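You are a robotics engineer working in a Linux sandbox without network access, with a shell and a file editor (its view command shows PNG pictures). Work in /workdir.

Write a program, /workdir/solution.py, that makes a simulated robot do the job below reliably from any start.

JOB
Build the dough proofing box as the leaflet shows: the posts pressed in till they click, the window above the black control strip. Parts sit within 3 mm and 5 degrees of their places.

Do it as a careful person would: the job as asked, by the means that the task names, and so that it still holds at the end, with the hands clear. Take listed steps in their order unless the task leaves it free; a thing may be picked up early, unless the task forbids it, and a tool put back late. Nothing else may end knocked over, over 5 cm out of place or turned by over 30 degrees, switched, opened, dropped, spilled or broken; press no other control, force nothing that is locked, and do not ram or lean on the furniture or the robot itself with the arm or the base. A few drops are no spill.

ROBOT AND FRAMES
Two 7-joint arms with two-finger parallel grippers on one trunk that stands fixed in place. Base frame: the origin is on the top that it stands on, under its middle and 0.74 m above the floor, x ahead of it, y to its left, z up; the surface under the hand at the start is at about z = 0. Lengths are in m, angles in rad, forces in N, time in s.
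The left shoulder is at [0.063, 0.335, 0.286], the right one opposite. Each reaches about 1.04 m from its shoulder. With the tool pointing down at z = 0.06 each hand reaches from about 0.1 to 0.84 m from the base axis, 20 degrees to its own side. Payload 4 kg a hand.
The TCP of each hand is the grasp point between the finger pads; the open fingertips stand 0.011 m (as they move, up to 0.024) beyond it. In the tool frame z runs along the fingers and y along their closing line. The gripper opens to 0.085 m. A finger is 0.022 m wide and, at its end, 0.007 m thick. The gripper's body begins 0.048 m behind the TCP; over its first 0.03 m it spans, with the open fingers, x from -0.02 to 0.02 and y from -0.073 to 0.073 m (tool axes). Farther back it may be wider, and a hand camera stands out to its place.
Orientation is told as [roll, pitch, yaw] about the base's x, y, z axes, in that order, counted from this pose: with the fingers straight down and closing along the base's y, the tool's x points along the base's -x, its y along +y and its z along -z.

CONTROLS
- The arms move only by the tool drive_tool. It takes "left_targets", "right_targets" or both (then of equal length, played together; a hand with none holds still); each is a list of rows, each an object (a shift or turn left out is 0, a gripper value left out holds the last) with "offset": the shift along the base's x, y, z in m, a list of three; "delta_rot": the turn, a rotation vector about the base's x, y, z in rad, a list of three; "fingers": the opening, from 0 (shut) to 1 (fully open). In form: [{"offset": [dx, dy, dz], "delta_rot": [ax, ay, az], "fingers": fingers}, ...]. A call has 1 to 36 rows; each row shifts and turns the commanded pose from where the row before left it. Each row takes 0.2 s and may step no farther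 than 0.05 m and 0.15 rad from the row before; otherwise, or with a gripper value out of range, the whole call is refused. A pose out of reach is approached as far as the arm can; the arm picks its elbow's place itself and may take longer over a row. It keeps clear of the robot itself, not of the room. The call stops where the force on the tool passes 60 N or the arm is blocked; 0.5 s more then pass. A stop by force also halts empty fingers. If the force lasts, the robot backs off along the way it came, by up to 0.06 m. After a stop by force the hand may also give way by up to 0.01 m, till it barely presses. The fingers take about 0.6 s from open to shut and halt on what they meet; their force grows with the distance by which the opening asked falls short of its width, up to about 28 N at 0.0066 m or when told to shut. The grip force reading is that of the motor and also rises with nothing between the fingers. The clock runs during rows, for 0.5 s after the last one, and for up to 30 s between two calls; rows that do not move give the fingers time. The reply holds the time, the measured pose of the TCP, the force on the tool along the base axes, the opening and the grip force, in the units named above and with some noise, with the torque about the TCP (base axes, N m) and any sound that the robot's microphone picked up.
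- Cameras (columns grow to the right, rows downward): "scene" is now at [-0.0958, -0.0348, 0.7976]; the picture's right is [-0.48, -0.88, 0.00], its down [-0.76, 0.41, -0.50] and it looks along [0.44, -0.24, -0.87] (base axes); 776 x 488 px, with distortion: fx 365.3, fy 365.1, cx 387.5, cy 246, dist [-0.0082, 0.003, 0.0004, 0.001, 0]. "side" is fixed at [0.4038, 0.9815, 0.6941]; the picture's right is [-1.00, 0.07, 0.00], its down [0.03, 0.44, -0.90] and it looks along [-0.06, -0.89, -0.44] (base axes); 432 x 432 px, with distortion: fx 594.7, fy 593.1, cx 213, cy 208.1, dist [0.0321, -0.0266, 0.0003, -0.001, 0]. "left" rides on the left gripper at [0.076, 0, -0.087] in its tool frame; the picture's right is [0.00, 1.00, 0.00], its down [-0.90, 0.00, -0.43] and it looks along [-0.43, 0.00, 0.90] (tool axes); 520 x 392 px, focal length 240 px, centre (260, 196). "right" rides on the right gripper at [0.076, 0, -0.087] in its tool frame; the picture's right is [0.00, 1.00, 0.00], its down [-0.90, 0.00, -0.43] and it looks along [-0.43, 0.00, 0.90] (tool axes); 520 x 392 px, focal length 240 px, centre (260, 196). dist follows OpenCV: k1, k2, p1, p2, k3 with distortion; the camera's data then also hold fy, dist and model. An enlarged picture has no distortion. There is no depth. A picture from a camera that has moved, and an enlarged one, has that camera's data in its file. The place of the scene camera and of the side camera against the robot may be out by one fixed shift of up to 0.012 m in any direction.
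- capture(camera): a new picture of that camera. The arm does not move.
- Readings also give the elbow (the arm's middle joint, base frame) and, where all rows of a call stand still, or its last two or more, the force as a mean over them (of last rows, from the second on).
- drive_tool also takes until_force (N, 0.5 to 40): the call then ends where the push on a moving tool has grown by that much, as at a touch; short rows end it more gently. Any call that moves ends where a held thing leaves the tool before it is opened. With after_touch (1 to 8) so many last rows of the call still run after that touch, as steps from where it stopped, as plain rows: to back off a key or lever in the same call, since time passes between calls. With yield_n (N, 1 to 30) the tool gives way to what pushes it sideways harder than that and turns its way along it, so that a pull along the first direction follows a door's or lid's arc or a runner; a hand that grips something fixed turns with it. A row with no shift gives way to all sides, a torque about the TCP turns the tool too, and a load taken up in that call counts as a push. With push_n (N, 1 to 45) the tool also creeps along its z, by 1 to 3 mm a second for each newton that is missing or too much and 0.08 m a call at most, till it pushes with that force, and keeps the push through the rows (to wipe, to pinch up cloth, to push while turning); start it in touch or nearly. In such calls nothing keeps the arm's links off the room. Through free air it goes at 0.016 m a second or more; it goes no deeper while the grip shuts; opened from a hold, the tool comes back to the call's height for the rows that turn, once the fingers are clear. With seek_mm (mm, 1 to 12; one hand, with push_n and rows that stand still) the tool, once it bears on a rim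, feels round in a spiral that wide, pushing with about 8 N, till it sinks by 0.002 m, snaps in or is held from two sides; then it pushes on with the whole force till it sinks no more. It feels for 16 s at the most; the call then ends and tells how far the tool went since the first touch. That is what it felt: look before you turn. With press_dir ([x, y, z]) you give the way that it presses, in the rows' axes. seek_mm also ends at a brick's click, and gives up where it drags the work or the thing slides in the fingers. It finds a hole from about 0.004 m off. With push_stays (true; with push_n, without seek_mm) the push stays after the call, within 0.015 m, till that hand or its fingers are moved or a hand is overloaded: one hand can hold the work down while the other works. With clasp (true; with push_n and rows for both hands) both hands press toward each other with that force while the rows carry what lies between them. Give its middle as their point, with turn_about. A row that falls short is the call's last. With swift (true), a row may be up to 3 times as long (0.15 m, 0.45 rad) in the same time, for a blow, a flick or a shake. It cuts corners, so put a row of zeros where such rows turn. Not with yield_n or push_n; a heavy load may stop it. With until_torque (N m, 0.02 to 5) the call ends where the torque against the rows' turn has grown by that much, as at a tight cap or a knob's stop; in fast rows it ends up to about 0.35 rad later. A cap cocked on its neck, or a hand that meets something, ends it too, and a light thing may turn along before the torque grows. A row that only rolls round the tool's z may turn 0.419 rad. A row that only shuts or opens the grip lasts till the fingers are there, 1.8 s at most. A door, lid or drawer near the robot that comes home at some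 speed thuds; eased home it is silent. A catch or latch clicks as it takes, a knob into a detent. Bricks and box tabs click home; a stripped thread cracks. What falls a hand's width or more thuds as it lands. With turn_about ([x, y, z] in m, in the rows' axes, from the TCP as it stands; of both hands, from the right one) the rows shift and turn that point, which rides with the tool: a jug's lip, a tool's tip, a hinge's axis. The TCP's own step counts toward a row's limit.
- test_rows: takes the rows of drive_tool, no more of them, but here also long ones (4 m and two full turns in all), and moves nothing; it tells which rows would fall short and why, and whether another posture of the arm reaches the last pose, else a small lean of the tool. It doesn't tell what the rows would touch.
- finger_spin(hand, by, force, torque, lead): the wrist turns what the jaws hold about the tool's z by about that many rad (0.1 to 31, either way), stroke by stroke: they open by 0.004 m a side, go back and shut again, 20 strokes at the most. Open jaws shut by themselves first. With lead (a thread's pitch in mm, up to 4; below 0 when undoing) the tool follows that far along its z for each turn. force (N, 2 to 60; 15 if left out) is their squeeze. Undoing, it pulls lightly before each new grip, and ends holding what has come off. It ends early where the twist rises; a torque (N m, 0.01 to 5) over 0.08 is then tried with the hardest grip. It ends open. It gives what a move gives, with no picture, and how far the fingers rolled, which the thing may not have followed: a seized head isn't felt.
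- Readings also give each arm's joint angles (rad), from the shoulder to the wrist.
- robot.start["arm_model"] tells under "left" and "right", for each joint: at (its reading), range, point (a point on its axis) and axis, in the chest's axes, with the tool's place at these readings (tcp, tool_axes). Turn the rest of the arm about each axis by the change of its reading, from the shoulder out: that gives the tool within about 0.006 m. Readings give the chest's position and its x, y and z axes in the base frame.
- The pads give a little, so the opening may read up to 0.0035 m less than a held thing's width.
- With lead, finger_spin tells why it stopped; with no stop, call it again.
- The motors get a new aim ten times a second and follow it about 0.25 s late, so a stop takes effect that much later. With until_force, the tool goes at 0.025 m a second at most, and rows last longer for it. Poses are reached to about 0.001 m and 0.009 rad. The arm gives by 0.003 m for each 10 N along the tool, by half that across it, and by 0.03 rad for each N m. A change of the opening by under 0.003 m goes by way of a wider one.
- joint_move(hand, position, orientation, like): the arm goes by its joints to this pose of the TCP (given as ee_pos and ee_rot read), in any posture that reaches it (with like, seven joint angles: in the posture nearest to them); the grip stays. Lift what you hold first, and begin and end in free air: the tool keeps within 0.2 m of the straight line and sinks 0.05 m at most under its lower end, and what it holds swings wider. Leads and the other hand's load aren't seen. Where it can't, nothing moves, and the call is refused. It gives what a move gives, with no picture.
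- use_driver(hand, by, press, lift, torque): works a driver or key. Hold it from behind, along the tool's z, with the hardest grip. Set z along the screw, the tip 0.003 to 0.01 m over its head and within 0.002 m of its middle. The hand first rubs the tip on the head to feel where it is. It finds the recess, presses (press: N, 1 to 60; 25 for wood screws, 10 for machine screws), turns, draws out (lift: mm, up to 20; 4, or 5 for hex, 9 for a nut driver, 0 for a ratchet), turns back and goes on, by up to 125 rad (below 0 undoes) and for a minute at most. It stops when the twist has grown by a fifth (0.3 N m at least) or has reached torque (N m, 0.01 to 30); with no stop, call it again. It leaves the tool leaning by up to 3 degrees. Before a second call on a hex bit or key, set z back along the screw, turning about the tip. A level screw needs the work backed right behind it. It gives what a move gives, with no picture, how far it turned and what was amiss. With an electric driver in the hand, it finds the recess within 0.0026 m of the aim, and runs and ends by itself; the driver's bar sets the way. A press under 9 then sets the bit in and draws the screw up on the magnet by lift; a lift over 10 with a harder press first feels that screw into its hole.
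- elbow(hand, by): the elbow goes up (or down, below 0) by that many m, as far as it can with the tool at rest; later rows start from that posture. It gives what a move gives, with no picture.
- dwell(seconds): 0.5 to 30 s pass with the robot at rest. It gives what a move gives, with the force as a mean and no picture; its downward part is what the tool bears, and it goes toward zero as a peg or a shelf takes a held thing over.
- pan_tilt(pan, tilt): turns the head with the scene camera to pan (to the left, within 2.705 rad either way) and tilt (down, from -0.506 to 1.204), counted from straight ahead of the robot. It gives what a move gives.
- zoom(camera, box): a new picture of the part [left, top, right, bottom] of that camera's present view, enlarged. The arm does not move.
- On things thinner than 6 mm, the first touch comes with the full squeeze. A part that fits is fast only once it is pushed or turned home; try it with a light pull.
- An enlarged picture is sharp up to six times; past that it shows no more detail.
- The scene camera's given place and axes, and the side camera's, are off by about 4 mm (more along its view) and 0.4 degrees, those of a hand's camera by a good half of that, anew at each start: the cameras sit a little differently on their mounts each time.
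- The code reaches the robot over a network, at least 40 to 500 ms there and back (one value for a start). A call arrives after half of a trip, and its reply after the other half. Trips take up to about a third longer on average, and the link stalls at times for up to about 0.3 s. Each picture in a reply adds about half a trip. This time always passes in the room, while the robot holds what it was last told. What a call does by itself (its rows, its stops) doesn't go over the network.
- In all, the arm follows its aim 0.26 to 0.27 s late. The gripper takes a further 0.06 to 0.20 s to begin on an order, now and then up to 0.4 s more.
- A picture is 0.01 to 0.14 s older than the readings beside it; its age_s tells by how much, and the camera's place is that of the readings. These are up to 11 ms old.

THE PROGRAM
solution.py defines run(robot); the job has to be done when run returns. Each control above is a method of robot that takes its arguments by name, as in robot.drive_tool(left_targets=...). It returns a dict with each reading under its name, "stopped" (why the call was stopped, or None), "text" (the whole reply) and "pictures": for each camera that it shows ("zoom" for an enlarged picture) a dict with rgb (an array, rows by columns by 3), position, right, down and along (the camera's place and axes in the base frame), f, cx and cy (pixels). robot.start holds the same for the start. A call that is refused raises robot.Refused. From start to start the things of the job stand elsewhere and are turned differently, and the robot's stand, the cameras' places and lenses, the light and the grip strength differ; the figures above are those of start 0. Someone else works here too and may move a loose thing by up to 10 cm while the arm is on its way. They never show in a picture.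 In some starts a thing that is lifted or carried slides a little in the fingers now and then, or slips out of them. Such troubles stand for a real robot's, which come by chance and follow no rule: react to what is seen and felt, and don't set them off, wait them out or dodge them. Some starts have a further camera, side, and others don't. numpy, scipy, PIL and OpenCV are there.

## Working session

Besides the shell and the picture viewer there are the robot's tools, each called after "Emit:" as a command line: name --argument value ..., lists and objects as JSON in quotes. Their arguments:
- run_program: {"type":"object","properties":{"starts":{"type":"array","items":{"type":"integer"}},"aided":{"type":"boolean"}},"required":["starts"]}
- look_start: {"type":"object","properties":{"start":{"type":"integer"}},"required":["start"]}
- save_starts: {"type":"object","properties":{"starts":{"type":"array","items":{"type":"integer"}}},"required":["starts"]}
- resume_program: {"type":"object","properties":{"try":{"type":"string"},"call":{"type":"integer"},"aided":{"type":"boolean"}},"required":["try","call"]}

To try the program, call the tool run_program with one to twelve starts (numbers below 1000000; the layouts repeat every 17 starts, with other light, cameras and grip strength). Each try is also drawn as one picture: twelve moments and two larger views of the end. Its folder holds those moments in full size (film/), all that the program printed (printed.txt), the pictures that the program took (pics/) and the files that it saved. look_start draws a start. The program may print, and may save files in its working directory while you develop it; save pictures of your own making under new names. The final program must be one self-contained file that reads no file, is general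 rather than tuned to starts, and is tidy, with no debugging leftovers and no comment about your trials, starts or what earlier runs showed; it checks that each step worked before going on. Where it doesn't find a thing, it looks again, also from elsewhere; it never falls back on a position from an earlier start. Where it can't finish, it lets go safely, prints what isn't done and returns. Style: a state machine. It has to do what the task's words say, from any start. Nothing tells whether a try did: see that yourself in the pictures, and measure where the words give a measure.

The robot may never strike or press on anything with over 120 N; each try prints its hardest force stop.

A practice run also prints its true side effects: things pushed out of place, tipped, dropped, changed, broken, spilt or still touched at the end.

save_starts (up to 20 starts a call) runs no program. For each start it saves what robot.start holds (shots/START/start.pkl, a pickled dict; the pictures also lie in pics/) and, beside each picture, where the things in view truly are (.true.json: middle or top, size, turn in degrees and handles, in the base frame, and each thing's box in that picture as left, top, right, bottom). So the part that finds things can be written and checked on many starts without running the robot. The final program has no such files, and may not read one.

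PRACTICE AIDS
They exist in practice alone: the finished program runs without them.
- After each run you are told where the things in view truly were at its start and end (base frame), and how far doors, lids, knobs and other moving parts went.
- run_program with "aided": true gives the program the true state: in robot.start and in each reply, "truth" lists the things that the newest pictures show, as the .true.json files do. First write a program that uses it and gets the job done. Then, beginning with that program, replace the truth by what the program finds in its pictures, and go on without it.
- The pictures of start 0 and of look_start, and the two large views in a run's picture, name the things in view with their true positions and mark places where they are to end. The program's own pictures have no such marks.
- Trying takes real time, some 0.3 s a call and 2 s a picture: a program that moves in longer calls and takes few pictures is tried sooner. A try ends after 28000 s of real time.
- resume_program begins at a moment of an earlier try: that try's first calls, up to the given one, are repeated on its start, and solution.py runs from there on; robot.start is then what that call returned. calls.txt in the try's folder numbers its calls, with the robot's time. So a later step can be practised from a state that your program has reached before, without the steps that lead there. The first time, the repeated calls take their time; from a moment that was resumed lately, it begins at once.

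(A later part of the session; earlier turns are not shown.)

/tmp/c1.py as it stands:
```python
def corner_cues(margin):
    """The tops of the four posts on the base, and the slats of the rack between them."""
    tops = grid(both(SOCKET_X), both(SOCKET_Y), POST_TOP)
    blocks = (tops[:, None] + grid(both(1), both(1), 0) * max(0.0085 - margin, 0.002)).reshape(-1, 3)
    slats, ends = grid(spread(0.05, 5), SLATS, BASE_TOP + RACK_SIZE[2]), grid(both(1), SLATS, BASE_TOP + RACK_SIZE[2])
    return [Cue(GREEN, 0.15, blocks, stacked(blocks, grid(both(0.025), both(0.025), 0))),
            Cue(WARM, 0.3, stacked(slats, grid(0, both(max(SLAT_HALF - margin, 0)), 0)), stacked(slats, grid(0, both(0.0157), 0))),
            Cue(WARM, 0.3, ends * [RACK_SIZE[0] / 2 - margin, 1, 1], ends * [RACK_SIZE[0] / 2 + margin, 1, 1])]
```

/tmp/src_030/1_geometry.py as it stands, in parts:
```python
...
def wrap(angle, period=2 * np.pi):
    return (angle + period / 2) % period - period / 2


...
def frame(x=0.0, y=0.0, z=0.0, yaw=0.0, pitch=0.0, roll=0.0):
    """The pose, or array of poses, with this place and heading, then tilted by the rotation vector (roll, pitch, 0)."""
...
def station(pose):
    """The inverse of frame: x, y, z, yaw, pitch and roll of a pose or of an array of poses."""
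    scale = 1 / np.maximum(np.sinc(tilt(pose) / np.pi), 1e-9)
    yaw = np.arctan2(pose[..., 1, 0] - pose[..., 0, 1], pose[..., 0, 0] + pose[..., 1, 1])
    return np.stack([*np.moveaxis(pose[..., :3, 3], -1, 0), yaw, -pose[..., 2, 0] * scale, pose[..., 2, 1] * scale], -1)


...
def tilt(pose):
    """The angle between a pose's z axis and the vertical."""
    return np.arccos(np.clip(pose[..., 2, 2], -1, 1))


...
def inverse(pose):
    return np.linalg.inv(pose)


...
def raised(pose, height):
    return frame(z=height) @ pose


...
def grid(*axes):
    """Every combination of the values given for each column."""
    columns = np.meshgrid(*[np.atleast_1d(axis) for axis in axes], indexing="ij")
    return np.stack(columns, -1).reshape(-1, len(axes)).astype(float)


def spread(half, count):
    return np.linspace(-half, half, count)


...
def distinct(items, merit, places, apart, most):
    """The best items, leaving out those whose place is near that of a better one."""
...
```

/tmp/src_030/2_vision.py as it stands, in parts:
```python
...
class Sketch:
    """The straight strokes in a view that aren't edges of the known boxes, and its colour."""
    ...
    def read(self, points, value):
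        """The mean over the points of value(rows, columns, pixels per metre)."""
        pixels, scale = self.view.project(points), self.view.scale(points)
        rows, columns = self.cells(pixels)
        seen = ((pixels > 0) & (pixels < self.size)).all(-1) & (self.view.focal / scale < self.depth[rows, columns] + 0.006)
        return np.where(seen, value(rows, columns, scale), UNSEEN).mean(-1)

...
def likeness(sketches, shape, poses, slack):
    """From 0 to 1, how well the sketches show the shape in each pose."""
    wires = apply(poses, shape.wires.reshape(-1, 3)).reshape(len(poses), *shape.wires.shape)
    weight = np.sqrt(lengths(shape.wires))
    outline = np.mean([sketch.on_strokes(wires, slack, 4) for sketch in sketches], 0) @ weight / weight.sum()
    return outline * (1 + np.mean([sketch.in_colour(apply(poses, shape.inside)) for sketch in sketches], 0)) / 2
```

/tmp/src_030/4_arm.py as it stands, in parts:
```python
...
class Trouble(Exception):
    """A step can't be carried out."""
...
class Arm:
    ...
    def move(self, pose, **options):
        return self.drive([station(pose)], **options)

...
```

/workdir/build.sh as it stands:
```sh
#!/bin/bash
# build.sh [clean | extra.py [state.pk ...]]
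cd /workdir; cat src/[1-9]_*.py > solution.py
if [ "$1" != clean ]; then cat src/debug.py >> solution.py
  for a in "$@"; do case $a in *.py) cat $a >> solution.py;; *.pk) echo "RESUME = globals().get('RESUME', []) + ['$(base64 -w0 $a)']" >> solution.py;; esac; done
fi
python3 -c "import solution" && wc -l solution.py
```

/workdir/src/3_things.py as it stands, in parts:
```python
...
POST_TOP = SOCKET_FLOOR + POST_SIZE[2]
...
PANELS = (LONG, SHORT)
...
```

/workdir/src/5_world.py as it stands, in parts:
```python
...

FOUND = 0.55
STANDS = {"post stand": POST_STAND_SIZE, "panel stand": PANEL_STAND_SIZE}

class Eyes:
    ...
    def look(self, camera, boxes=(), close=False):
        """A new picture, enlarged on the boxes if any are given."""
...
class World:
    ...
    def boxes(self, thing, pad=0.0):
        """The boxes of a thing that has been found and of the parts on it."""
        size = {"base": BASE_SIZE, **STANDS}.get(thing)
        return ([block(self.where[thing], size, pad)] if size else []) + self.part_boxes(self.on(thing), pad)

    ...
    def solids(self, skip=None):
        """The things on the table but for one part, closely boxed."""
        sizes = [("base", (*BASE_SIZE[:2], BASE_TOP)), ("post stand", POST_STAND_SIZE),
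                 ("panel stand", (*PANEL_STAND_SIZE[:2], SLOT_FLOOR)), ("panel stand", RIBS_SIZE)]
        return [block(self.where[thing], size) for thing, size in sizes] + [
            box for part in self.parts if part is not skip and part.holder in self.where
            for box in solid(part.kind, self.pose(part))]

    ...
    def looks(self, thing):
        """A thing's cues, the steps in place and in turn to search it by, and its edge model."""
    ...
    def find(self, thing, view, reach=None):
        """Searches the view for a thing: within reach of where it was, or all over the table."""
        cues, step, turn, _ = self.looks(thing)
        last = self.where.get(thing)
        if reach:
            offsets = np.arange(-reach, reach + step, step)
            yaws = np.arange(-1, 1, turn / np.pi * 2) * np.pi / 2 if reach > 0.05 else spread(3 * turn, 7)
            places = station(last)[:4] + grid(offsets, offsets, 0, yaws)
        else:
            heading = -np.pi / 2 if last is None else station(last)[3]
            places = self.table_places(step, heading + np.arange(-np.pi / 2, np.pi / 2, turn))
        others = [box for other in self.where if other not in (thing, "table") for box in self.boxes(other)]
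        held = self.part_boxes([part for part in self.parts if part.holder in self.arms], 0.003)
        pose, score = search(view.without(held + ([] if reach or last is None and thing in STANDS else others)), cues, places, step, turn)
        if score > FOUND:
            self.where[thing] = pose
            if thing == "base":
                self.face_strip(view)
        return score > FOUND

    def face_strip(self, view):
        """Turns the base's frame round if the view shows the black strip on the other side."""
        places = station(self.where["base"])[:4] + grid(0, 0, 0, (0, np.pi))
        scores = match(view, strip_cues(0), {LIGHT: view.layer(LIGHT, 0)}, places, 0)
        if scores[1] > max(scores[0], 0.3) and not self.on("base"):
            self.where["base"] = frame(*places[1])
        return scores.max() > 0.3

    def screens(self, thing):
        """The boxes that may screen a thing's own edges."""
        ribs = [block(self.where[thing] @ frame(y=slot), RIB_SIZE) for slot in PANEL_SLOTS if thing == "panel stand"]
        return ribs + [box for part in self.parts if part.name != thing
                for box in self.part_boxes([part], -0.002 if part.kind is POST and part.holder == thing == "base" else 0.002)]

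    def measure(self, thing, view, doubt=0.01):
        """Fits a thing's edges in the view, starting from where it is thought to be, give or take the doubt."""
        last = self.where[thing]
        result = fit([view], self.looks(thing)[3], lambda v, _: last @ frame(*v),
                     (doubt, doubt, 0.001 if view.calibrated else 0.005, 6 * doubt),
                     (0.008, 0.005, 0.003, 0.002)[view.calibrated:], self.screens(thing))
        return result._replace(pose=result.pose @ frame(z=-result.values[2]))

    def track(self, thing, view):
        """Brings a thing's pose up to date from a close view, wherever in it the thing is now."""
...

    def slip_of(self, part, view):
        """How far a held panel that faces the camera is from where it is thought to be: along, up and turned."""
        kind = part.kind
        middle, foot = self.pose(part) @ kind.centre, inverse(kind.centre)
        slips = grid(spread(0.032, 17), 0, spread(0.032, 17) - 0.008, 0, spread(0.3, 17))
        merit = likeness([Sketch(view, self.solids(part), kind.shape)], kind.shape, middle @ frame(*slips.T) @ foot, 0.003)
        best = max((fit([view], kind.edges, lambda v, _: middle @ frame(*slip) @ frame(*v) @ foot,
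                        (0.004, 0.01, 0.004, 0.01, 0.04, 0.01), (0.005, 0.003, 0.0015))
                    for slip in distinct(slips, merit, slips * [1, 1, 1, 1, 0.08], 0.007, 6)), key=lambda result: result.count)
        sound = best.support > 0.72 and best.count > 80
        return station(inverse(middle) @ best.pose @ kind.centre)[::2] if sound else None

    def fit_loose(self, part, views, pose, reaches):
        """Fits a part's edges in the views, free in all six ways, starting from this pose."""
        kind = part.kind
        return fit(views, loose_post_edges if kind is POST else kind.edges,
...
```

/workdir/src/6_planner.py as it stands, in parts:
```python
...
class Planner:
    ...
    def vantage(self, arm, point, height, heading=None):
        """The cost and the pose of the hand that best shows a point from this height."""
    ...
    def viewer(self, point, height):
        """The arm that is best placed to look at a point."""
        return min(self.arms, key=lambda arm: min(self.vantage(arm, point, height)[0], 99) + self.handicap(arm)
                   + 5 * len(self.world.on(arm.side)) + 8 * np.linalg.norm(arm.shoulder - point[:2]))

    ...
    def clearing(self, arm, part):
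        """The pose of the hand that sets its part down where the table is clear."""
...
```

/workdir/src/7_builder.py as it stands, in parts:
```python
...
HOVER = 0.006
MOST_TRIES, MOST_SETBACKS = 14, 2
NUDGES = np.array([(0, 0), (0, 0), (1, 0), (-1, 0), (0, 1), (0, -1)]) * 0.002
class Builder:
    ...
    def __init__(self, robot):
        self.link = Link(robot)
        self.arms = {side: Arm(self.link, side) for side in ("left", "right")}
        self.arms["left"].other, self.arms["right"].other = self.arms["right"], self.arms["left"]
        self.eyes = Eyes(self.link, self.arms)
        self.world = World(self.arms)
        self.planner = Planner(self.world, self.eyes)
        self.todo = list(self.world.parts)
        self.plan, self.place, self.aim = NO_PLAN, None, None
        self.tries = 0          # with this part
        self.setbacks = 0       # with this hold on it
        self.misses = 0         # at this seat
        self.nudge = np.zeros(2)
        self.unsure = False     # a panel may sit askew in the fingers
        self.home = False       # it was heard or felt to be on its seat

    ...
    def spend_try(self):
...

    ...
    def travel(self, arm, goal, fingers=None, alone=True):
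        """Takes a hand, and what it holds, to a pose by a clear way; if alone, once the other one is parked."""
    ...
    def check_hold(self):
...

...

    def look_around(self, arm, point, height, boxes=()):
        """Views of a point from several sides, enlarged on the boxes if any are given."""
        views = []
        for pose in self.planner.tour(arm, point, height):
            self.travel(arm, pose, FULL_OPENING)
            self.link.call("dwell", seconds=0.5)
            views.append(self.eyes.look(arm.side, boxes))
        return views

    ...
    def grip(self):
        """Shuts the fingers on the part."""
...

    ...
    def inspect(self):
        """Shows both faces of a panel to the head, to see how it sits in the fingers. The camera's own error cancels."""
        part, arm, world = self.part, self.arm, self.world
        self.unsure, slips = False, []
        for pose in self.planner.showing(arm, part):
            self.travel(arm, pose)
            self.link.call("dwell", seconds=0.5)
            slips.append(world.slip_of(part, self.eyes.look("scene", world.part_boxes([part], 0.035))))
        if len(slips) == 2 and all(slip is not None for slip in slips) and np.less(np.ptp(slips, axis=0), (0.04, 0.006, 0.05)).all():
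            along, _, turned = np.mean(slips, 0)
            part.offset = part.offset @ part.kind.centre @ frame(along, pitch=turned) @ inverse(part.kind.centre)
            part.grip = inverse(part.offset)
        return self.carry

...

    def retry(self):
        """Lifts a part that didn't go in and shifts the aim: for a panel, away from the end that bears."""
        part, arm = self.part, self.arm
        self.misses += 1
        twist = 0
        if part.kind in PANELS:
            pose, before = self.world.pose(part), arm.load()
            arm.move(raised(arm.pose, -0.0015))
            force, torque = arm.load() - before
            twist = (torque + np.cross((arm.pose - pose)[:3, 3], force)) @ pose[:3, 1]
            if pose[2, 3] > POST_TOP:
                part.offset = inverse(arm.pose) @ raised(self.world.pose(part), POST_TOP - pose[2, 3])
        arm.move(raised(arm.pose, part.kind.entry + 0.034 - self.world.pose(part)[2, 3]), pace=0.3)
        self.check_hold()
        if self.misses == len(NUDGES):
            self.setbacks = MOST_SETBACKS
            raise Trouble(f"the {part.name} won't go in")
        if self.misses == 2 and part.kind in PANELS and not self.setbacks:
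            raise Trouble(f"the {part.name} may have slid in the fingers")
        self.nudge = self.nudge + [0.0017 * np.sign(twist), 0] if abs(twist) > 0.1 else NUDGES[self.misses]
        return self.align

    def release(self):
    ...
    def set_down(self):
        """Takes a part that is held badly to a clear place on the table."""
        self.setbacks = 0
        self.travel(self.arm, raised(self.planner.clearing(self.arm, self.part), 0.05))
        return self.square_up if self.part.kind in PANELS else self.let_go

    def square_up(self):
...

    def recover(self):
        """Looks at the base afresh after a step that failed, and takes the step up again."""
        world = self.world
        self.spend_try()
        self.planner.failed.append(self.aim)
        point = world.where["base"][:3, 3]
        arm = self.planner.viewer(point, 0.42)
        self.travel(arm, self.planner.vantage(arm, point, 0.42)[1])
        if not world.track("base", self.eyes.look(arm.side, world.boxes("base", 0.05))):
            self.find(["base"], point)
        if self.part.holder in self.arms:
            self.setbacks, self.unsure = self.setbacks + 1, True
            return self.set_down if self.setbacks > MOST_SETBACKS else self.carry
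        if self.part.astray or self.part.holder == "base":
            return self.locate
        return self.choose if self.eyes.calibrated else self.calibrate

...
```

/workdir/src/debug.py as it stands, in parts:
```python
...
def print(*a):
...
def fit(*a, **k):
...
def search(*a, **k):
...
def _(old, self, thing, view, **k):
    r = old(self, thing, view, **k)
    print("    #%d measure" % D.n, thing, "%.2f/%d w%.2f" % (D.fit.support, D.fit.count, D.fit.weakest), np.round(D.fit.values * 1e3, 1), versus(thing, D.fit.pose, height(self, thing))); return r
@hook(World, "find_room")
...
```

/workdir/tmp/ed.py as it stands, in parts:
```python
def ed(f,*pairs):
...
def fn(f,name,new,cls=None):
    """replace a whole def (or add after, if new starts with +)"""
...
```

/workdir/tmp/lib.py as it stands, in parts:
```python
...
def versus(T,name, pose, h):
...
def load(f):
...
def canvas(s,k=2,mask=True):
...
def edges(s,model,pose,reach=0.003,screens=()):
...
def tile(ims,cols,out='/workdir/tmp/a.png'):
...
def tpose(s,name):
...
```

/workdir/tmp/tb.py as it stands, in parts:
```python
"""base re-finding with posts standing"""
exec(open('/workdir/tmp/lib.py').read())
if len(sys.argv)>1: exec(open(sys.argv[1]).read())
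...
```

```bash
cd /workdir; python3 - <<'E'
exec(open('tmp/ed.py').read())
fn('3_things.py','corner_cues',open('/tmp/c1.py').read())
E
cat > /tmp/t3.py <<'E'
exec(open('/workdir/tmp/lib.py').read())
ims=[]
for f in sys.argv[1:]:
    s=load(f); canvas(s,1.4,True); T=tpose(s,'base'); last=s.w.where['base']; true=T if abs(wrap(station(T)[3]-station(last)[3]))<1.5 else T@frame(yaw=np.pi)
    print(s.w.find('base',s.v,0.025), station(inverse(true)@s.w.where['base']))
    r=s.w.measure('base',s.v); print(f,'%.2f/%d w%.2f'%(r.support,r.count,r.weakest),station(inverse(true)@r.pose))
    s.w.where['base']=true
    r=s.w.measure('base',s.v); print(f,'%.2f/%d w%.2f'%(r.support,r.count,r.weakest),station(inverse(true)@r.pose))
    edges(s,s.w.looks('base')[3],r.pose,0.003,s.w.screens('base')); ims.append(s.img)
tile(ims,2)
E
python3 /tmp/t3.py 032_start80:560 038:506
```

```text
False [ 0.006  0.     0.     0.041 -0.     0.   ]
032_start80:560 0.29/69 w0.19 [ 0.005 -0.001  0.     0.047 -0.     0.   ]
032_start80:560 0.86/200 w0.68 [-0.     0.     0.     0.002 -0.     0.   ]
False [ 0.006  0.     0.     0.041 -0.     0.   ]
038:506 0.38/87 w0.39 [ 0.006  0.001  0.     0.022 -0.     0.   ]
038:506 0.81/196 w0.64 [-0.001 -0.     0.     0.001 -0.     0.   ]
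```

View /workdir/tmp/a.png

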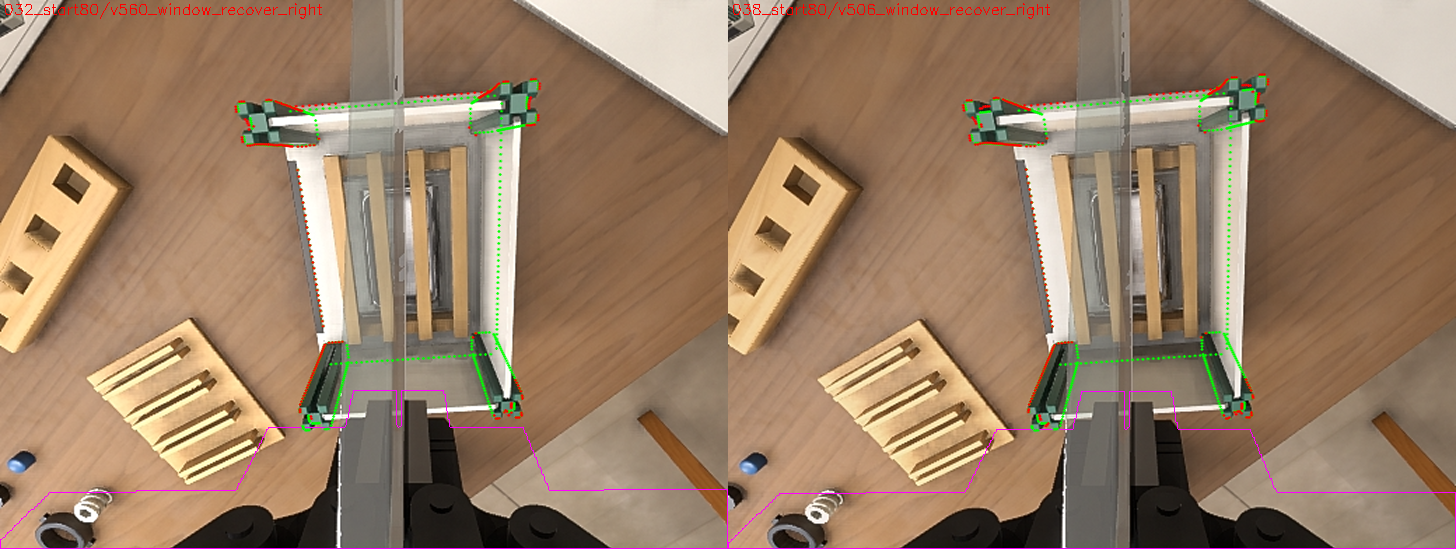

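```bash
cd /workdir; grep -n "\.find(" src/[1-7]*.py; sed -n '/^class Kind/,$p' src/3_things.py
```

```text
src/5_world.py:195:            if self.find(thing, view, reach):
src/7_builder.py:151:            things = [thing for thing in things if not self.world.find(thing, view)]
src/7_builder.py:207:        missing = self.find(["base", *STANDS, "lid", "rack", "pan"], apply(self.world.where["table"], (-0.5, 0.2, 0)))
src/7_builder.py:556:        return self.locate if self.find([self.part.holder], self.world.pose(self.part)[:3, 3]) else self.choose
src/7_builder.py:567:            self.find(["base"], point)
class Kind:
    """How a kind of part looks, and how it is gripped and seated. Heights are those of the part's foot."""
    size: tuple
    edges: object
    shape: Shape
    grip_height: float          # of the TCP above the foot
    width: float                # opening that holds it
    gape: float                 # opening that passes over it
    headings: int               # evenly spaced turns of the hand that can grip it
    symmetry: int               # evenly spaced turns at which it fits its seat
    offsets: tuple              # where along it the fingers may grip
    look_height: float          # how far above the grip the hand stands to see it whole
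    entry: float                # height over the table at which it starts to enter its seat
    slack: float                # how far above its seat a touch may stop it once it has entered
    push: float                 # the force that takes it over the lead-in of its seat

    @property
    def turns(self):
        return np.arange(self.symmetry) * 2 * np.pi / self.symmetry

    @property
    def centre(self):
        return frame(z=self.size[2] / 2)

    @property
    def upended(self):
        return self.centre @ frame(pitch=np.pi) @ inverse(self.centre)

    @property
    def flips(self):
        """The ways up in which it is the same."""
        return np.array([np.eye(4), self.upended] if self in PANELS else [np.eye(4)])

    @property
    def rise(self):
        """How far above a grip the hand has to be able to stand."""
        return max(self.entry + 0.03, self.look_height) + 0.01

    @property
    def slender(self):
        """Whether it may fall over, and may be passed from hand to hand."""
        return self is POST or self in PANELS

    def laid_flat(self, pose):
        """The nearest pose in which it lies on the table with its thinnest way up."""
        middle = pose @ self.centre
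        axis = np.argmax((np.abs(middle[2, :3]) + 1) * np.isclose(self.size, min(self.size)))
        up = middle[:3, axis] * np.copysign(1, middle[2, axis])
        turn = unit(np.cross(up, (0, 0, 1))) * np.arccos(min(up[2], 1))
        return rigid((*middle[:2, 3], min(self.size) / 2), turn) @ frame(*-middle[:3, 3]) @ pose


PAN = Kind(PAN_SIZE, pan_edges, plate_shape(PAN_SIZE, PAN_SIZE[2]),
           0.022, 0.056, 0.078, 2, 2, (0, -0.02, 0.02), 0.12, 0.039, 0.012, 4)
RACK = Kind(RACK_SIZE, rack_edges, RACK_SHAPE, 0.039, 0.0435, 0.050, 2, 2, (0, -0.02, 0.02), 0.15, 0.039, 0.008, 4)
POST = Kind(POST_SIZE, post_edges, POST_SHAPE, 0.125, 0.02, 0.04, 4, 4, (0,), 0.12, BASE_TOP, 0.013, 9)
LONG, SHORT = (Kind((length, PANEL_THICKNESS, PANEL_HEIGHT), panel_edges(length), panel_shape(length),
                    0.106, PANEL_THICKNESS, 0.032, 2, 2, (0, -0.015, 0.015), 0.13, POST_TOP, 0.033, 6)
               for length in (LONG_PANEL, SHORT_PANEL))
LID = Kind(LID_SIZE, lid_edges, plate_shape(LID_SIZE, LID_TOP), 0.040, 0.029, 0.064, 12, 2, (0,), 0.2, POST_TOP, 0.004, 5)
PANELS = (LONG, SHORT)
LID_SEAT = POST_TOP - LID_PLUG


@dataclass(eq=False)
class Part:
    """A part lies at `offset` in the frame of its `holder`: itself, a stand, the base or a hand."""
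    name: str
    kind: Kind
    seats: list
    holder: str
    offset: np.ndarray
    grip: np.ndarray = None     # the pose in its frame at which a hand took it
    astray: bool = False        # it has lain, or lies, otherwise than it was set out


def solid(kind, pose):
    """The boxes that closely enclose a part."""
    sizes = [(*LID_SIZE[:2], LID_TOP), (LID.width, LID.width, LID_SIZE[2])] if kind is LID else [kind.size]
    return [block(pose, size) for size in sizes]


def parts_in_order():
    """The parts in the order of the leaflet's steps, each with the seats that suit it in the base's frame."""
    def loose(name, kind, height):
        return Part(name, kind, [frame(z=height)], name, np.eye(4))

    def panel(name, kind, slot, *seats):
        return Part(name, kind, [frame(x, y, BASE_TOP, yaw) for x, y, yaw in seats],
                    "panel stand", frame(0, PANEL_SLOTS[slot], SLOT_FLOOR))

    sockets = list(frame(*grid(both(SOCKET_X), both(SOCKET_Y), SOCKET_FLOOR).T))
    sides = [(x, 0, np.pi / 2) for x in both(SOCKET_X)]
    return [loose("pan", PAN, BASE_TOP), loose("rack", RACK, BASE_TOP),
            *[Part(f"post {number}", POST, sockets, "post stand", frame(x, 0, SLOT_FLOOR))
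              for number, x in enumerate(POST_SLOTS[::-1], 1)],
            panel("back panel", LONG, 3, (0, SOCKET_Y, 0)),
            panel("side panel 1", SHORT, 2, *sides), panel("side panel 2", SHORT, 1, *sides),
            panel("window", LONG, 0, (0, -SOCKET_Y, 0)),
            loose("lid", LID, LID_SEAT)]
```

```bash
cd /workdir; python3 - <<'E'
exec(open('tmp/ed.py').read())
ed('5_world.py','''        if score > FOUND:
            self.where[thing] = pose
            if thing == "base":
                self.face_strip(view)
        return score > FOUND
''','''        found = score > (0.35 if reach else 0.55)
        if found:
            self.where[thing] = pose
            if thing == "base":
                self.face_strip(view)
        return found
''','FOUND = 0.55\n','')
fn('5_world.py','slip_of','''
    def slip_of(self, part, view):
        """How far a held panel that faces the camera is from where it is thought to be: along, up and turned."""
        kind, pose = part.kind, self.pose(part)
        pivot, foot = frame(*part.grip[:3, 3]), inverse(kind.centre)
        slips = grid(spread(0.025, 11), 0, spread(0.03, 13) - 0.005, 0, spread(0.7, 29))
        poses = pose @ pivot @ frame(*slips.T) @ inverse(pivot)
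        merit = likeness([Sketch(view, self.solids(part), kind.shape)], kind.shape, poses, 0.004)
        best = max((fit([view], kind.edges, lambda v, _: start @ frame(*v) @ foot,
                        (0.004, 0.01, 0.004, 0.01, 0.04, 0.01), (0.006, 0.003, 0.0015))
                    for start in distinct(poses @ kind.centre, merit, slips * [1, 1, 1, 1, 0.08], 0.008, 6)),
                   key=lambda result: result.count)
        sound = best.support > 0.72 and best.count > 80
        return station(inverse(pose @ kind.centre) @ best.pose @ kind.centre)[::2] if sound else None
''')
fn('7_builder.py','retry','''
    def retry(self):
        """Lifts a part that didn't go in and shifts the aim: for a panel, away from the end that bears."""
        part, arm = self.part, self.arm
        self.misses += 1
        pose, twist = self.world.pose(part), 0
        if part.kind in PANELS:
            before = arm.load()
            arm.move(raised(arm.pose, -0.0015))
            force, torque = arm.load() - before
            twist = (torque + np.cross((arm.pose - pose)[:3, 3], force)) @ pose[:3, 1]
            if pose[2, 3] > POST_TOP:
                part.offset = inverse(arm.pose) @ raised(self.world.pose(part), POST_TOP - pose[2, 3])
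        arm.move(raised(arm.pose, part.kind.entry + 0.05 - self.world.pose(part)[2, 3]), pace=0.3)
        self.check_hold()
        if self.misses == len(NUDGES):
            raise Trouble(f"the {part.name} won't go in")
        if part.kind in PANELS and (pose[2, 3] < POST_TOP - 0.015 or self.misses == 2 and not self.setbacks):
            raise Trouble(f"the {part.name} may have turned in the fingers")
        self.nudge = self.nudge + [0.0017 * np.sign(twist), 0] if abs(twist) > 0.1 else NUDGES[self.misses]
        return self.align
''')
fn('7_builder.py','square_up','')
ed('7_builder.py','''        self.setbacks = 0
        self.travel(self.arm, raised(self.planner.clearing(self.arm, self.part), 0.05))
        return self.square_up if self.part.kind in PANELS else self.let_go
''','''        self.travel(self.arm, raised(self.planner.clearing(self.arm, self.part), 0.05))
        return self.let_go
''','MOST_TRIES, MOST_SETBACKS = 14, 2','MOST_TRIES = 16')
fn('7_builder.py','recover','''
    def recover(self):
        """Looks at the base afresh after a step that failed, and takes the step up again."""
        part, last = self.part, self.world.where["base"]
        self.spend_try()
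        self.planner.failed.append(self.aim)
        if not self.sees_base() and (self.find(["base"], last[:3, 3]) or not self.sees_base()):
            self.world.where["base"] = last
        if part.holder in self.arms:
            self.setbacks, self.unsure = self.setbacks + 1, True
            return self.set_down if self.setbacks > (4 if part.kind.slender else 2) else self.carry
        if part.astray or part.holder == "base":
            return self.locate
        return self.choose if self.eyes.calibrated else self.calibrate
''')
fn('7_builder.py','look_around','''+
    def sees_base(self):
        """Looks at the base from above, and tells whether it is found near where it is thought to be."""
        point = self.world.where["base"][:3, 3]
        arm = self.planner.viewer(point, 0.42)
        self.travel(arm, self.planner.vantage(arm, point, 0.42)[1])
        return self.world.track("base", self.eyes.look(arm.side, self.world.boxes("base", 0.05)))
''')
E
python3 tmp/tb.py | tail -12
cat > /tmp/t4.py <<'E'
exec(open('/workdir/tmp/lib.py').read())
for f in sorted(glob.glob('/workdir/runs/03[678]*/v*inspect*')):
    s=load(f); p=s.part; p.grip=inverse(p.offset); t=time.time(); r=s.w.slip_of(p,s.v); print(f[14:], None if r is None else r*[1e3,1e3,57.3], versus(s.T,p.name,s.w.pose(p),p.kind.size[2]), '%.1f'%(time.time()-t))
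E
python3 /tmp/t4.py
```

```text
029_start46/v314_sidepanel2_check_right.pkl  T T F
032_start80/v564_window_recover_right.pkl  F F F
038_start80/v579_window_recover_right.pkl  F F F
('check', 0.007) Counter({'T': 32})
('check', 0.02) Counter({'T': 32})
('check', 0.05) Counter({'T': 31, 'F': 1})
('recover', 0.007) Counter({'T': 34, 'F': 2})
('recover', 0.02) Counter({'T': 34, 'F': 2})
('recover', 0.05) Counter({'T': 34, 'F': 2})
53.66563320159912
036_start68/v357_sidepanel1_inspect_scene.pkl [ 1.697 11.003  4.407]  T-E(-3.1 -0.2 9.7 y-0.1 tilt5) 1.3
036_start68/v360_sidepanel1_inspect_scene.pkl [-7.388 13.269  4.523]  T-E(-2.2 0.0 9.5 y0.2 tilt4) 1.0
037_start74/v394_sidepanel1_inspect_scene.pkl [10.955  8.684 -9.221]  T-E(10.1 0.2 6.3 y-0.1 tilt9) 1.0
037_start74/v397_sidepanel1_inspect_scene.pkl [ 8.864  8.502 -9.221]  T-E(9.9 0.0 5.9 y-0.5 tilt9) 1.0
037_start74/v433_sidepanel1_inspect_scene.pkl [ 16.446   9.989 -14.562]  T-E(12.9 -0.0 7.1 y-0.2 tilt15) 1.0
037_start74/v436_sidepanel1_inspect_scene.pkl [ 10.326   9.103 -14.499]  T-E(13.0 -0.1 6.5 y-0.5 tilt15) 1.1
038_start80/v471_window_inspect_scene.pkl [-11.145   3.008   8.722]  T-E(-5.2 -0.7 2.2 y0.6 tilt8) 1.1
038_start80/v474_window_inspect_scene.pkl [0.495 3.204 8.009]  T-E(-5.0 0.2 1.4 y0.4 tilt8) 1.0
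038_start80/v510_window_inspect_scene.pkl [-10.431  11.073  30.604]  T-E(-16.1 0.3 10.6 y-0.1 tilt31) 1.0
038_start80/v513_window_inspect_scene.pkl [-24.694  15.438  31.804]  T-E(-16.2 0.4 10.5 y-0.3 tilt31) 1.0
038_start80/v572_window_inspect_scene.pkl [-16.504   2.924   0.06 ]  T-E(-11.5 0.1 0.9 y0.1 tilt0) 1.1
038_start80/v575_window_inspect_scene.pkl [-5.531  3.088 -0.891]  T-E(-11.4 -0.3 0.9 y-0.2 tilt1) 1.1
038_start80/v583_window_inspect_scene.pkl [-16.056   3.379  -0.079]  T-E(-10.7 -0.2 0.8 y0.5 tilt1) 1.1
038_start80/v586_window_inspect_scene.pkl [-6.055  3.736 -0.875]  T-E(-11.4 0.1 1.1 y0.2 tilt0) 1.2
```

```bash
cd /workdir; python3 - <<'E'
exec(open('tmp/ed.py').read())
ed('7_builder.py','''            along, _, turned = np.mean(slips, 0)
            part.offset = part.offset @ part.kind.centre @ frame(along, pitch=turned) @ inverse(part.kind.centre)
''','''            along, up, turned = np.mean(slips, 0)
            part.offset = part.offset @ part.kind.centre @ frame(along, 0, up, 0, turned) @ inverse(part.kind.centre)
''','''The camera's own error cancels."""''','''Its error to the side cancels."""''')
E
rm -rf /tmp/src_039; cp -r src /tmp/src_039; ./build.sh clean
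```

```text
2417 solution.py
```

Emit:
run_program --starts '[1001,1002,1003,1004]'

```text
start 1001: the program ran to its end; ended at 678 s after 389 calls; force stops 0; side effects: none; picture: runs/039_start1001/film.png
truly, at the start (base frame, m): proofer base middle [0.347, -0.11, 0.02], turned -72.0 degrees; water pan middle [0.322, -0.561, 0.008], turned 47.0 degrees; slatted rack middle [0.584, -0.502, 0.015], turned 5.0 degrees; proofer lid middle [0.26, -0.392, 0.019], turned -4.0 degrees; clear window panel middle [0.269, 0.129, 0.065], turned -59.0 degrees; short side panel middle [0.304, 0.151, 0.065], turned -59.0 degrees; short side panel middle [0.34, 0.173, 0.065], turned -59.0 degrees; long back panel middle [0.376, 0.194, 0.065], turned -59.0 degrees; corner post middle [0.496, 0.251, 0.076], turned -97.0 degrees; corner post middle [0.49, 0.196, 0.076], turned -97.0 degrees; corner post middle [0.483, 0.142, 0.076], turned -97.0 degrees; corner post middle [0.477, 0.087, 0.076], turned -97.0 degrees; post stand middle [0.486, 0.169, 0.013], turned -97.0 degrees; panel stand middle [0.322, 0.162, 0.015], turned -59.0 degrees; leaflet middle [0.638, -0.18, 0.133], turned -87.0 degrees; crank knob middle [0.469, 0.35, 0.021], turned 90.0 degrees
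truly, at the end (base frame, m): proofer base middle [0.347, -0.11, 0.02], turned -72.0 degrees; water pan middle [0.347, -0.111, 0.042], turned 108.0 degrees; slatted rack middle [0.348, -0.111, 0.049], turned 108.0 degrees; proofer lid middle [0.348, -0.109, 0.16], turned 108.0 degrees; clear window panel middle [0.281, -0.131, 0.091], turned -72.0 degrees; short side panel middle [0.375, -0.201, 0.091], turned 18.0 degrees; short side panel middle [0.319, -0.019, 0.091], turned 18.0 degrees; long back panel middle [0.414, -0.088, 0.091], turned -72.0 degrees; corner post middle [0.385, 0.001, 0.082], turned -73.0 degrees; corner post middle [0.251, -0.042, 0.082], turned -72.0 degrees; corner post middle [0.31, -0.222, 0.082], turned -162.0 degrees; corner post middle [0.443, -0.179, 0.082], turned -163.0 degrees; grind spacer middle [0.269, 0.605, 0.005], turned -90.0 degrees; cone burr middle [0.269, 0.53, 0.012], turned -90.0 degrees; bearing bush middle [0.359, 0.585, 0.016], turned -90.0 degrees; mill foot middle [0.349, 0.78, 0.075], turned -90.0 degrees
Trouble: the lid has left the fingers
The proofing box is built.

start 1002: the program ran to its end; ended at 802 s after 394 calls; force stops 0; side effects: none; picture: runs/039_start1002/film.png
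truly, at the start (base frame, m): proofer base middle [0.292, -0.201, 0.02], turned 106.0 degrees; water pan middle [0.462, -0.436, 0.008], turned -138.0 degrees; slatted rack middle [0.501, -0.623, 0.015], turned -124.0 degrees; proofer lid middle [0.23, -0.516, 0.019], turned 150.0 degrees; clear window panel middle [0.169, 0.063, 0.065], turned -88.0 degrees; short side panel middle [0.211, 0.064, 0.065], turned -88.0 degrees; short side panel middle [0.253, 0.066, 0.065], turned -88.0 degrees; long back panel middle [0.295, 0.067, 0.065], turned -88.0 degrees; corner post middle [0.42, 0.162, 0.076], turned -83.0 degrees; corner post middle [0.426, 0.108, 0.076], turned -83.0 degrees; corner post middle [0.432, 0.053, 0.076], turned -83.0 degrees; corner post middle [0.439, -0.002, 0.076], turned -83.0 degrees; leaflet middle [0.634, -0.143, 0.133], turned -95.0 degrees; post stand middle [0.429, 0.08, 0.013], turned -83.0 degrees; panel stand middle [0.232, 0.065, 0.015], turned -88.0 degrees; crank knob middle [0.469, 0.25, 0.021], turned 90.0 degrees
truly, at the end (base frame, m): proofer base middle [0.292, -0.201, 0.02], turned 106.0 degrees; water pan middle [0.292, -0.201, 0.042], turned -74.0 degrees; slatted rack middle [0.291, -0.201, 0.049], turned -74.0 degrees; proofer lid middle [0.291, -0.2, 0.16], turned -74.0 degrees; clear window panel middle [0.359, -0.181, 0.091], turned -74.0 degrees; short side panel middle [0.317, -0.292, 0.091], turned -164.0 degrees; short side panel middle [0.266, -0.11, 0.091], turned -164.0 degrees; long back panel middle [0.224, -0.219, 0.091], turned -74.0 degrees; corner post middle [0.251, -0.311, 0.082], turned -74.0 degrees; corner post middle [0.199, -0.129, 0.082], turned -164.0 degrees; corner post middle [0.334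, -0.09, 0.082], turned -164.0 degrees; corner post middle [0.385, -0.273, 0.082], turned -165.0 degrees; grind spacer middle [0.269, 0.505, 0.005], turned -90.0 degrees; cone burr middle [0.269, 0.43, 0.012], turned -90.0 degrees; bearing bush middle [0.359, 0.485, 0.016], turned -90.0 degrees
Trouble: the side panel 1 may have turned in the fingers
The proofing box is built.

start 1003: the program ran to its end; ended at 822 s after 425 calls; force stops 0; side effects: none; picture: runs/039_start1003/film.png
truly, at the start (base frame, m): proofer base middle [0.264, -0.251, 0.02], turned 158.0 degrees; water pan middle [0.336, -0.731, 0.008], turned -141.0 degrees; slatted rack middle [0.5, -0.672, 0.015], turned 120.0 degrees; proofer lid middle [0.206, -0.542, 0.019], turned 170.0 degrees; clear window panel middle [0.209, 0.02, 0.065], turned -108.0 degrees; short side panel middle [0.249, 0.007, 0.065], turned -108.0 degrees; short side panel middle [0.289, -0.007, 0.065], turned -108.0 degrees; long back panel middle [0.329, -0.02, 0.065], turned -108.0 degrees; corner post middle [0.461, 0.189, 0.076], turned -103.0 degrees; corner post middle [0.448, 0.135, 0.076], turned -103.0 degrees; corner post middle [0.436, 0.082, 0.076], turned -103.0 degrees; corner post middle [0.423, 0.028, 0.076], turned -103.0 degrees; post stand middle [0.442, 0.108, 0.013], turned -103.0 degrees; leaflet middle [0.607, -0.252, 0.133], turned -95.0 degrees; panel stand middle [0.269, 0.0, 0.015], turned -108.0 degrees; crank knob middle [0.469, 0.25, 0.021], turned 90.0 degrees
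truly, at the end (base frame, m): proofer base middle [0.264, -0.251, 0.02], turned 158.0 degrees; water pan middle [0.264, -0.251, 0.042], turned 158.0 degrees; slatted rack middle [0.264, -0.251, 0.049], turned 158.0 degrees; proofer lid middle [0.264, -0.253, 0.16], turned 158.0 degrees; clear window panel middle [0.289, -0.186, 0.091], turned -22.0 degrees; short side panel middle [0.176, -0.216, 0.091], turned 68.0 degrees; short side panel middle [0.351, -0.288, 0.091], turned -112.0 degrees; long back panel middle [0.237, -0.315, 0.091], turned 158.0 degrees; corner post middle [0.149, -0.28, 0.082], turned 68.0 degrees; corner post middle [0.202, -0.151, 0.082], turned -112.0 degrees; corner post middle [0.378, -0.222, 0.082], turned 158.0 degrees; corner post middle [0.325, -0.352, 0.082], turned 158.0 degrees; mill foot middle [0.349, 0.68, 0.075], turned -90.0 degrees; grind spacer middle [0.269, 0.505, 0.005], turned -90.0 degrees; cone burr middle [0.269, 0.43, 0.012], turned -90.0 degrees; bearing bush middle [0.359, 0.485, 0.016], turned -90.0 degrees
Trouble: the pan has left the fingers
Trouble: the pan has left the fingers
The proofing box is built.

start 1004: the program ran to its end; ended at 659 s after 333 calls; force stops 0; side effects: none; picture: runs/039_start1004/film.png
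truly, at the start (base frame, m): proofer base middle [0.314, -0.047, 0.02], turned 127.0 degrees; water pan middle [0.312, -0.541, 0.008], turned -102.0 degrees; slatted rack middle [0.553, -0.348, 0.015], turned -136.0 degrees; proofer lid middle [0.27, -0.321, 0.019], turned 7.0 degrees; clear window panel middle [0.205, 0.246, 0.065], turned -90.0 degrees; short side panel middle [0.247, 0.246, 0.065], turned -90.0 degrees; short side panel middle [0.289, 0.245, 0.065], turned -90.0 degrees; long back panel middle [0.331, 0.245, 0.065], turned -90.0 degrees; corner post middle [0.428, 0.319, 0.076], turned -75.0 degrees; corner post middle [0.442, 0.266, 0.076], turned -75.0 degrees; corner post middle [0.457, 0.213, 0.076], turned -75.0 degrees; corner post middle [0.471, 0.16, 0.076], turned -75.0 degrees; post stand middle [0.449, 0.24, 0.013], turned -75.0 degrees; crank knob middle [0.469, 0.45, 0.021], turned 90.0 degrees; panel stand middle [0.268, 0.246, 0.015], turned -90.0 degrees; spindle middle [0.479, 0.545, 0.085], turned -90.0 degrees
truly, at the end (base frame, m): proofer base middle [0.314, -0.047, 0.02], turned 127.0 degrees; water pan middle [0.315, -0.047, 0.042], turned -53.0 degrees; slatted rack middle [0.314, -0.047, 0.049], turned -53.0 degrees; proofer lid middle [0.315, -0.048, 0.16], turned 127.0 degrees; clear window panel middle [0.371, -0.006, 0.091], turned -53.0 degrees; short side panel middle [0.257, 0.03, 0.091], turned -143.0 degrees; short side panel middle [0.371, -0.123, 0.091], turned -143.0 degrees; long back panel middle [0.258, -0.088, 0.091], turned -53.0 degrees; corner post middle [0.201, -0.013, 0.082], turned -54.0 degrees; corner post middle [0.315, -0.165, 0.082], turned -54.0 degrees; corner post middle [0.313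, 0.071, 0.082], turned -54.0 degrees; corner post middle [0.427, -0.081, 0.082], turned -143.0 degrees; cone burr middle [0.269, 0.63, 0.012], turned -90.0 degrees; grind spacer middle [0.269, 0.705, 0.005], turned -90.0 degrees; ring burr middle [0.279, 0.54, 0.01], turned -90.0 degrees; bearing bush middle [0.359, 0.685, 0.016], turned -90.0 degrees
The proofing box is built.
```

```bash
cd /workdir; ls runs/039_start1003 runs/039_start1003/film; cp solution.py /tmp/solution_039.py
```

```text
runs/039_start1003:
calls.txt
film
film.png
pics
printed.txt
solution.py

runs/039_start1003/film:
00_0s.png
01_41s.png
02_72s.png
03_112s.png
04_144s.png
05_207s.png
06_257s.png
07_357s.png
08_440s.png
09_605s.png
10_710s.png
11_822s.png
```

View /workdir/runs/039_start1003/film.png

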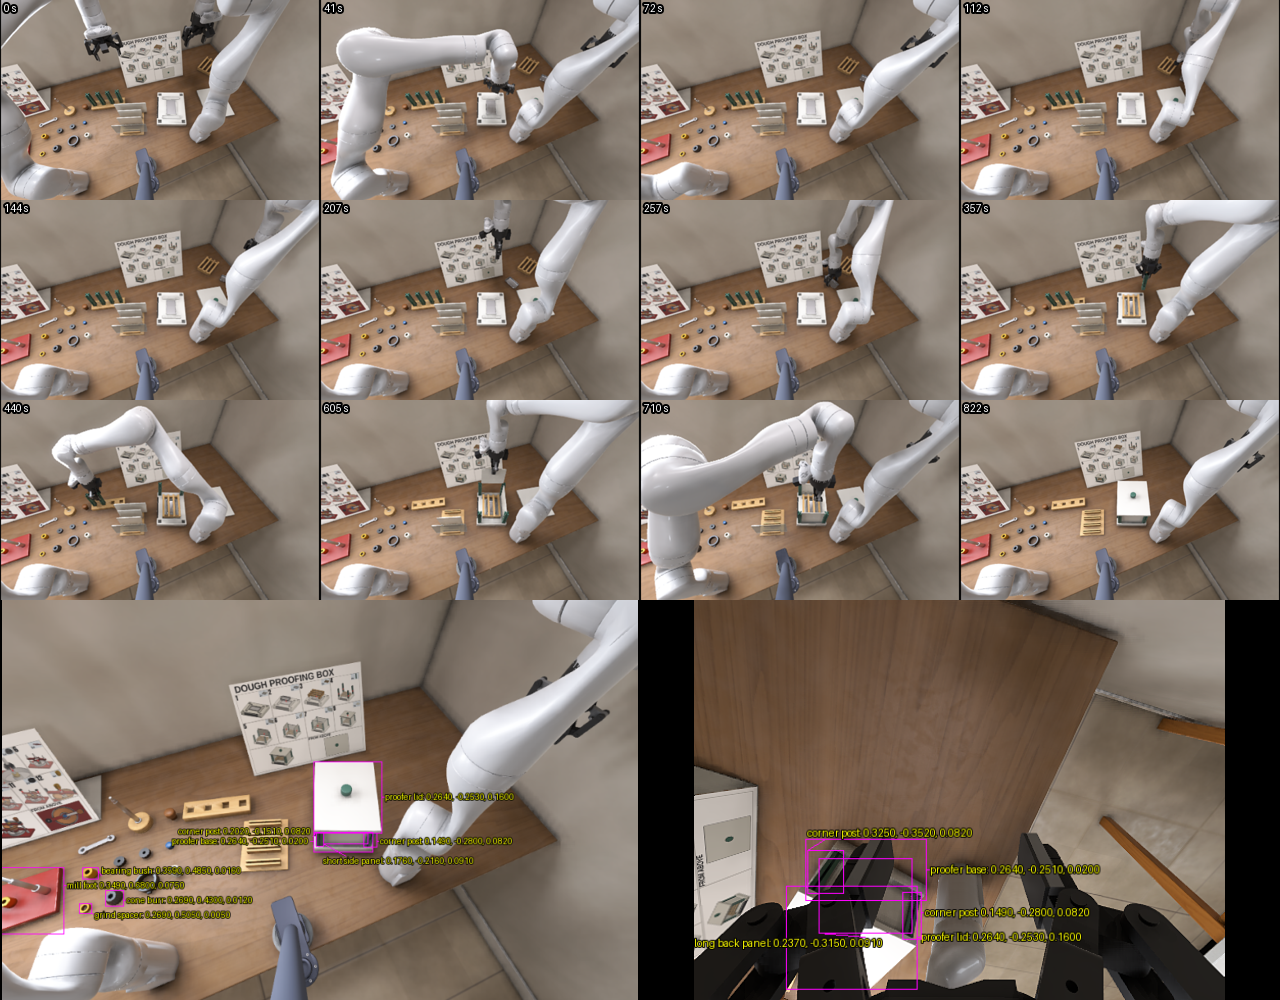

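```bash
cd /workdir; cat > /tmp/t5.py <<'E'
import re,glob,numpy as np,collections
R=collections.defaultdict(list)
for f in sorted(glob.glob('/workdir/runs/02[4-9]*/log.txt')+glob.glob('/workdir/runs/03[0-2]*/log.txt')):
    base=None
    for l in open(f):
        m=re.search(r'measure base ([\d.]+)/(\d+).*TRUE-EST\((\S+) (\S+) (\S+) y(\S+)',l)
        if m and float(m[1])>0.8: base=np.array([float(m[3]),float(m[4])])
        m=re.search(r'placed (pan|rack|lid)\s+TRUE-EST\((\S+) (\S+) (\S+) y(\S+) tilt(\d+)\) fit (\S+) \[(.*)\]',l)
        if m: R[m[1]].append((f.split('/')[3],np.array([float(m[2]),float(m[3])]),base,m[7],m[8],m[5]))
for k,v in R.items():
    print(k,len(v))
    for n,e,b,s,fit,y in v:
        if k=='lid' or np.hypot(*e)>1.6: print('  ',n,e,'base err',b,'y',y,s,fit)
E
python3 /tmp/t5.py
```

```text
pan 37
   028_start55 [-1.4 -0.8] base err [-0.8  0.6] y -0.8 0.77/69 -0.2  0.8  0.2 -5.6
   029_start60 [ 1.3 -1. ] base err [ 0.3 -0. ] y 0.2 0.94/85  0.1 -0.1 -0.   3.7
   032_start74 [2.1 0.5] base err [-2.1  0.5] y 0.4 1.00/90 -0.1  0.4 -0.2  1.6
   032_start78 [1.1 1.2] base err [1.1 1.2] y -0.5 0.90/81  0.9 -0.9 -0.1  3. 
rack 34
   028_start36 [-1.7 -0.6] base err [-0.7  0.4] y -0.1 1.00/219 -1.  -0.5 -0.6 -2.7
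   032_start78 [1.1 1.4] base err [1.1 1.4] y 0.5 1.00/228  0.9  0.1 -0.6  2.8
lid 25
   027_start41 [-0.5 -0.2] base err [0.4 0.3] y -0.2 1.00/138  0.3 -0.1  0.2 -4.1
   028_start36 [ 0.8 -1.1] base err [-0.2 -1.3] y -0.5 1.00/139  0.9 -0.5  0.3 -0.7
   028_start38 [ 0.2 -0.3] base err [-0.2  0.3] y 0.6 1.00/142  1.4 -0.1  0.2  3. 
   028_start43 [0.4 0.3] base err [-0.6  0.4] y 0.3 1.00/146 0.6 0.2 0.4 1.9
   028_start44 [0.2 1. ] base err [-0.1  0. ] y -0.5 1.00/150  0.3  0.8  0.2 -1.3
   028_start45 [ 0.8 -1.3] base err [-0.8  1.3] y 0.3 1.00/135  1.3 -0.7  0.2  3. 
   028_start46 [0.7 1.1] base err [ 0.6 -0.3] y 0.1 1.00/150  0.   1.4  0.4 -0. 
   028_start47 [-1.1 -0.8] base err [-1.2  0.2] y 0.0 1.00/150 -0.4 -1.1  0.3  3.1
   028_start49 [ 1.8 -0.9] base err [-1.1 -0.3] y 0.0 1.00/122  1.8 -0.8  0.2 -0.2
   028_start54 [-0.9  1. ] base err [0.  0.1] y -0.1 1.00/150 -1.9  0.5  0.3 -1.2
   028_start55 [ 0.1 -1.5] base err [ 0.7 -0.4] y -0.3 1.00/142 -0.7 -1.4  0.5  4.1
   029_start35 [-0.9  1. ] base err [ 0.1 -0.4] y 0.3 1.00/121 0.4 1.4 0.3 0.5
   029_start46 [ 0.1 -0.4] base err [ 0.1 -0.4] y -0.4 1.00/150 -0.  -0.1  0.2  0.3
   029_start56 [-1.2  0.3] base err [ 0.2 -0.1] y -0.3 1.00/150 -0.4 -0.9  0.2  0.2
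   029_start57 [-0.4 -1.1] base err [-0.6  0.1] y -0.1 1.00/134  0.5 -1.1  0.   0.6
   029_start58 [ 1.3 -0.2] base err [-0.1  0.2] y -0.0 1.00/137  1.5 -0.7  0.2 -1.2
   029_start59 [-0.   1.3] base err [-0.2  0.7] y 0.1 1.00/116  0.  -0.2  0.  -1.3
   029_start60 [1.4 0.2] base err [0.4 0.2] y 0.2 1.00/144 0.6 0.2 0.1 8.3
   029_start61 [ 0.6 -0.2] base err [0.8 0.8] y -0.5 1.00/150  0.  -0.8  0.1 -2.3
   030_start62 [-0.8  0.7] base err [0.4 0.6] y 0.2 1.00/136 -1.3 -0.3  0.3  2.5
   030_start63 [0.7 0.6] base err [-0.3 -1.5] y 0.6 1.00/150 1.  0.9 0.2 2.9
   030_start65 [1.7 1. ] base err [-0.6  0.7] y 0.1 1.00/149 0.  1.5 0.3 1.4
   031_start64 [-1.1  0. ] base err [-0.1  0.1] y -0.2 1.00/112 -0.4  0.6  0.1 -1. 
   032_start72 [ 0.9 -0.3] base err [-0.4  0.2] y 0.6 1.00/142 0.3 0.  0.2 4.3
   032_start74 [ 1.1 -0.5] base err [0.9 0.5] y -0.2 1.00/134 -0.   0.5  0.1 -1.3
```

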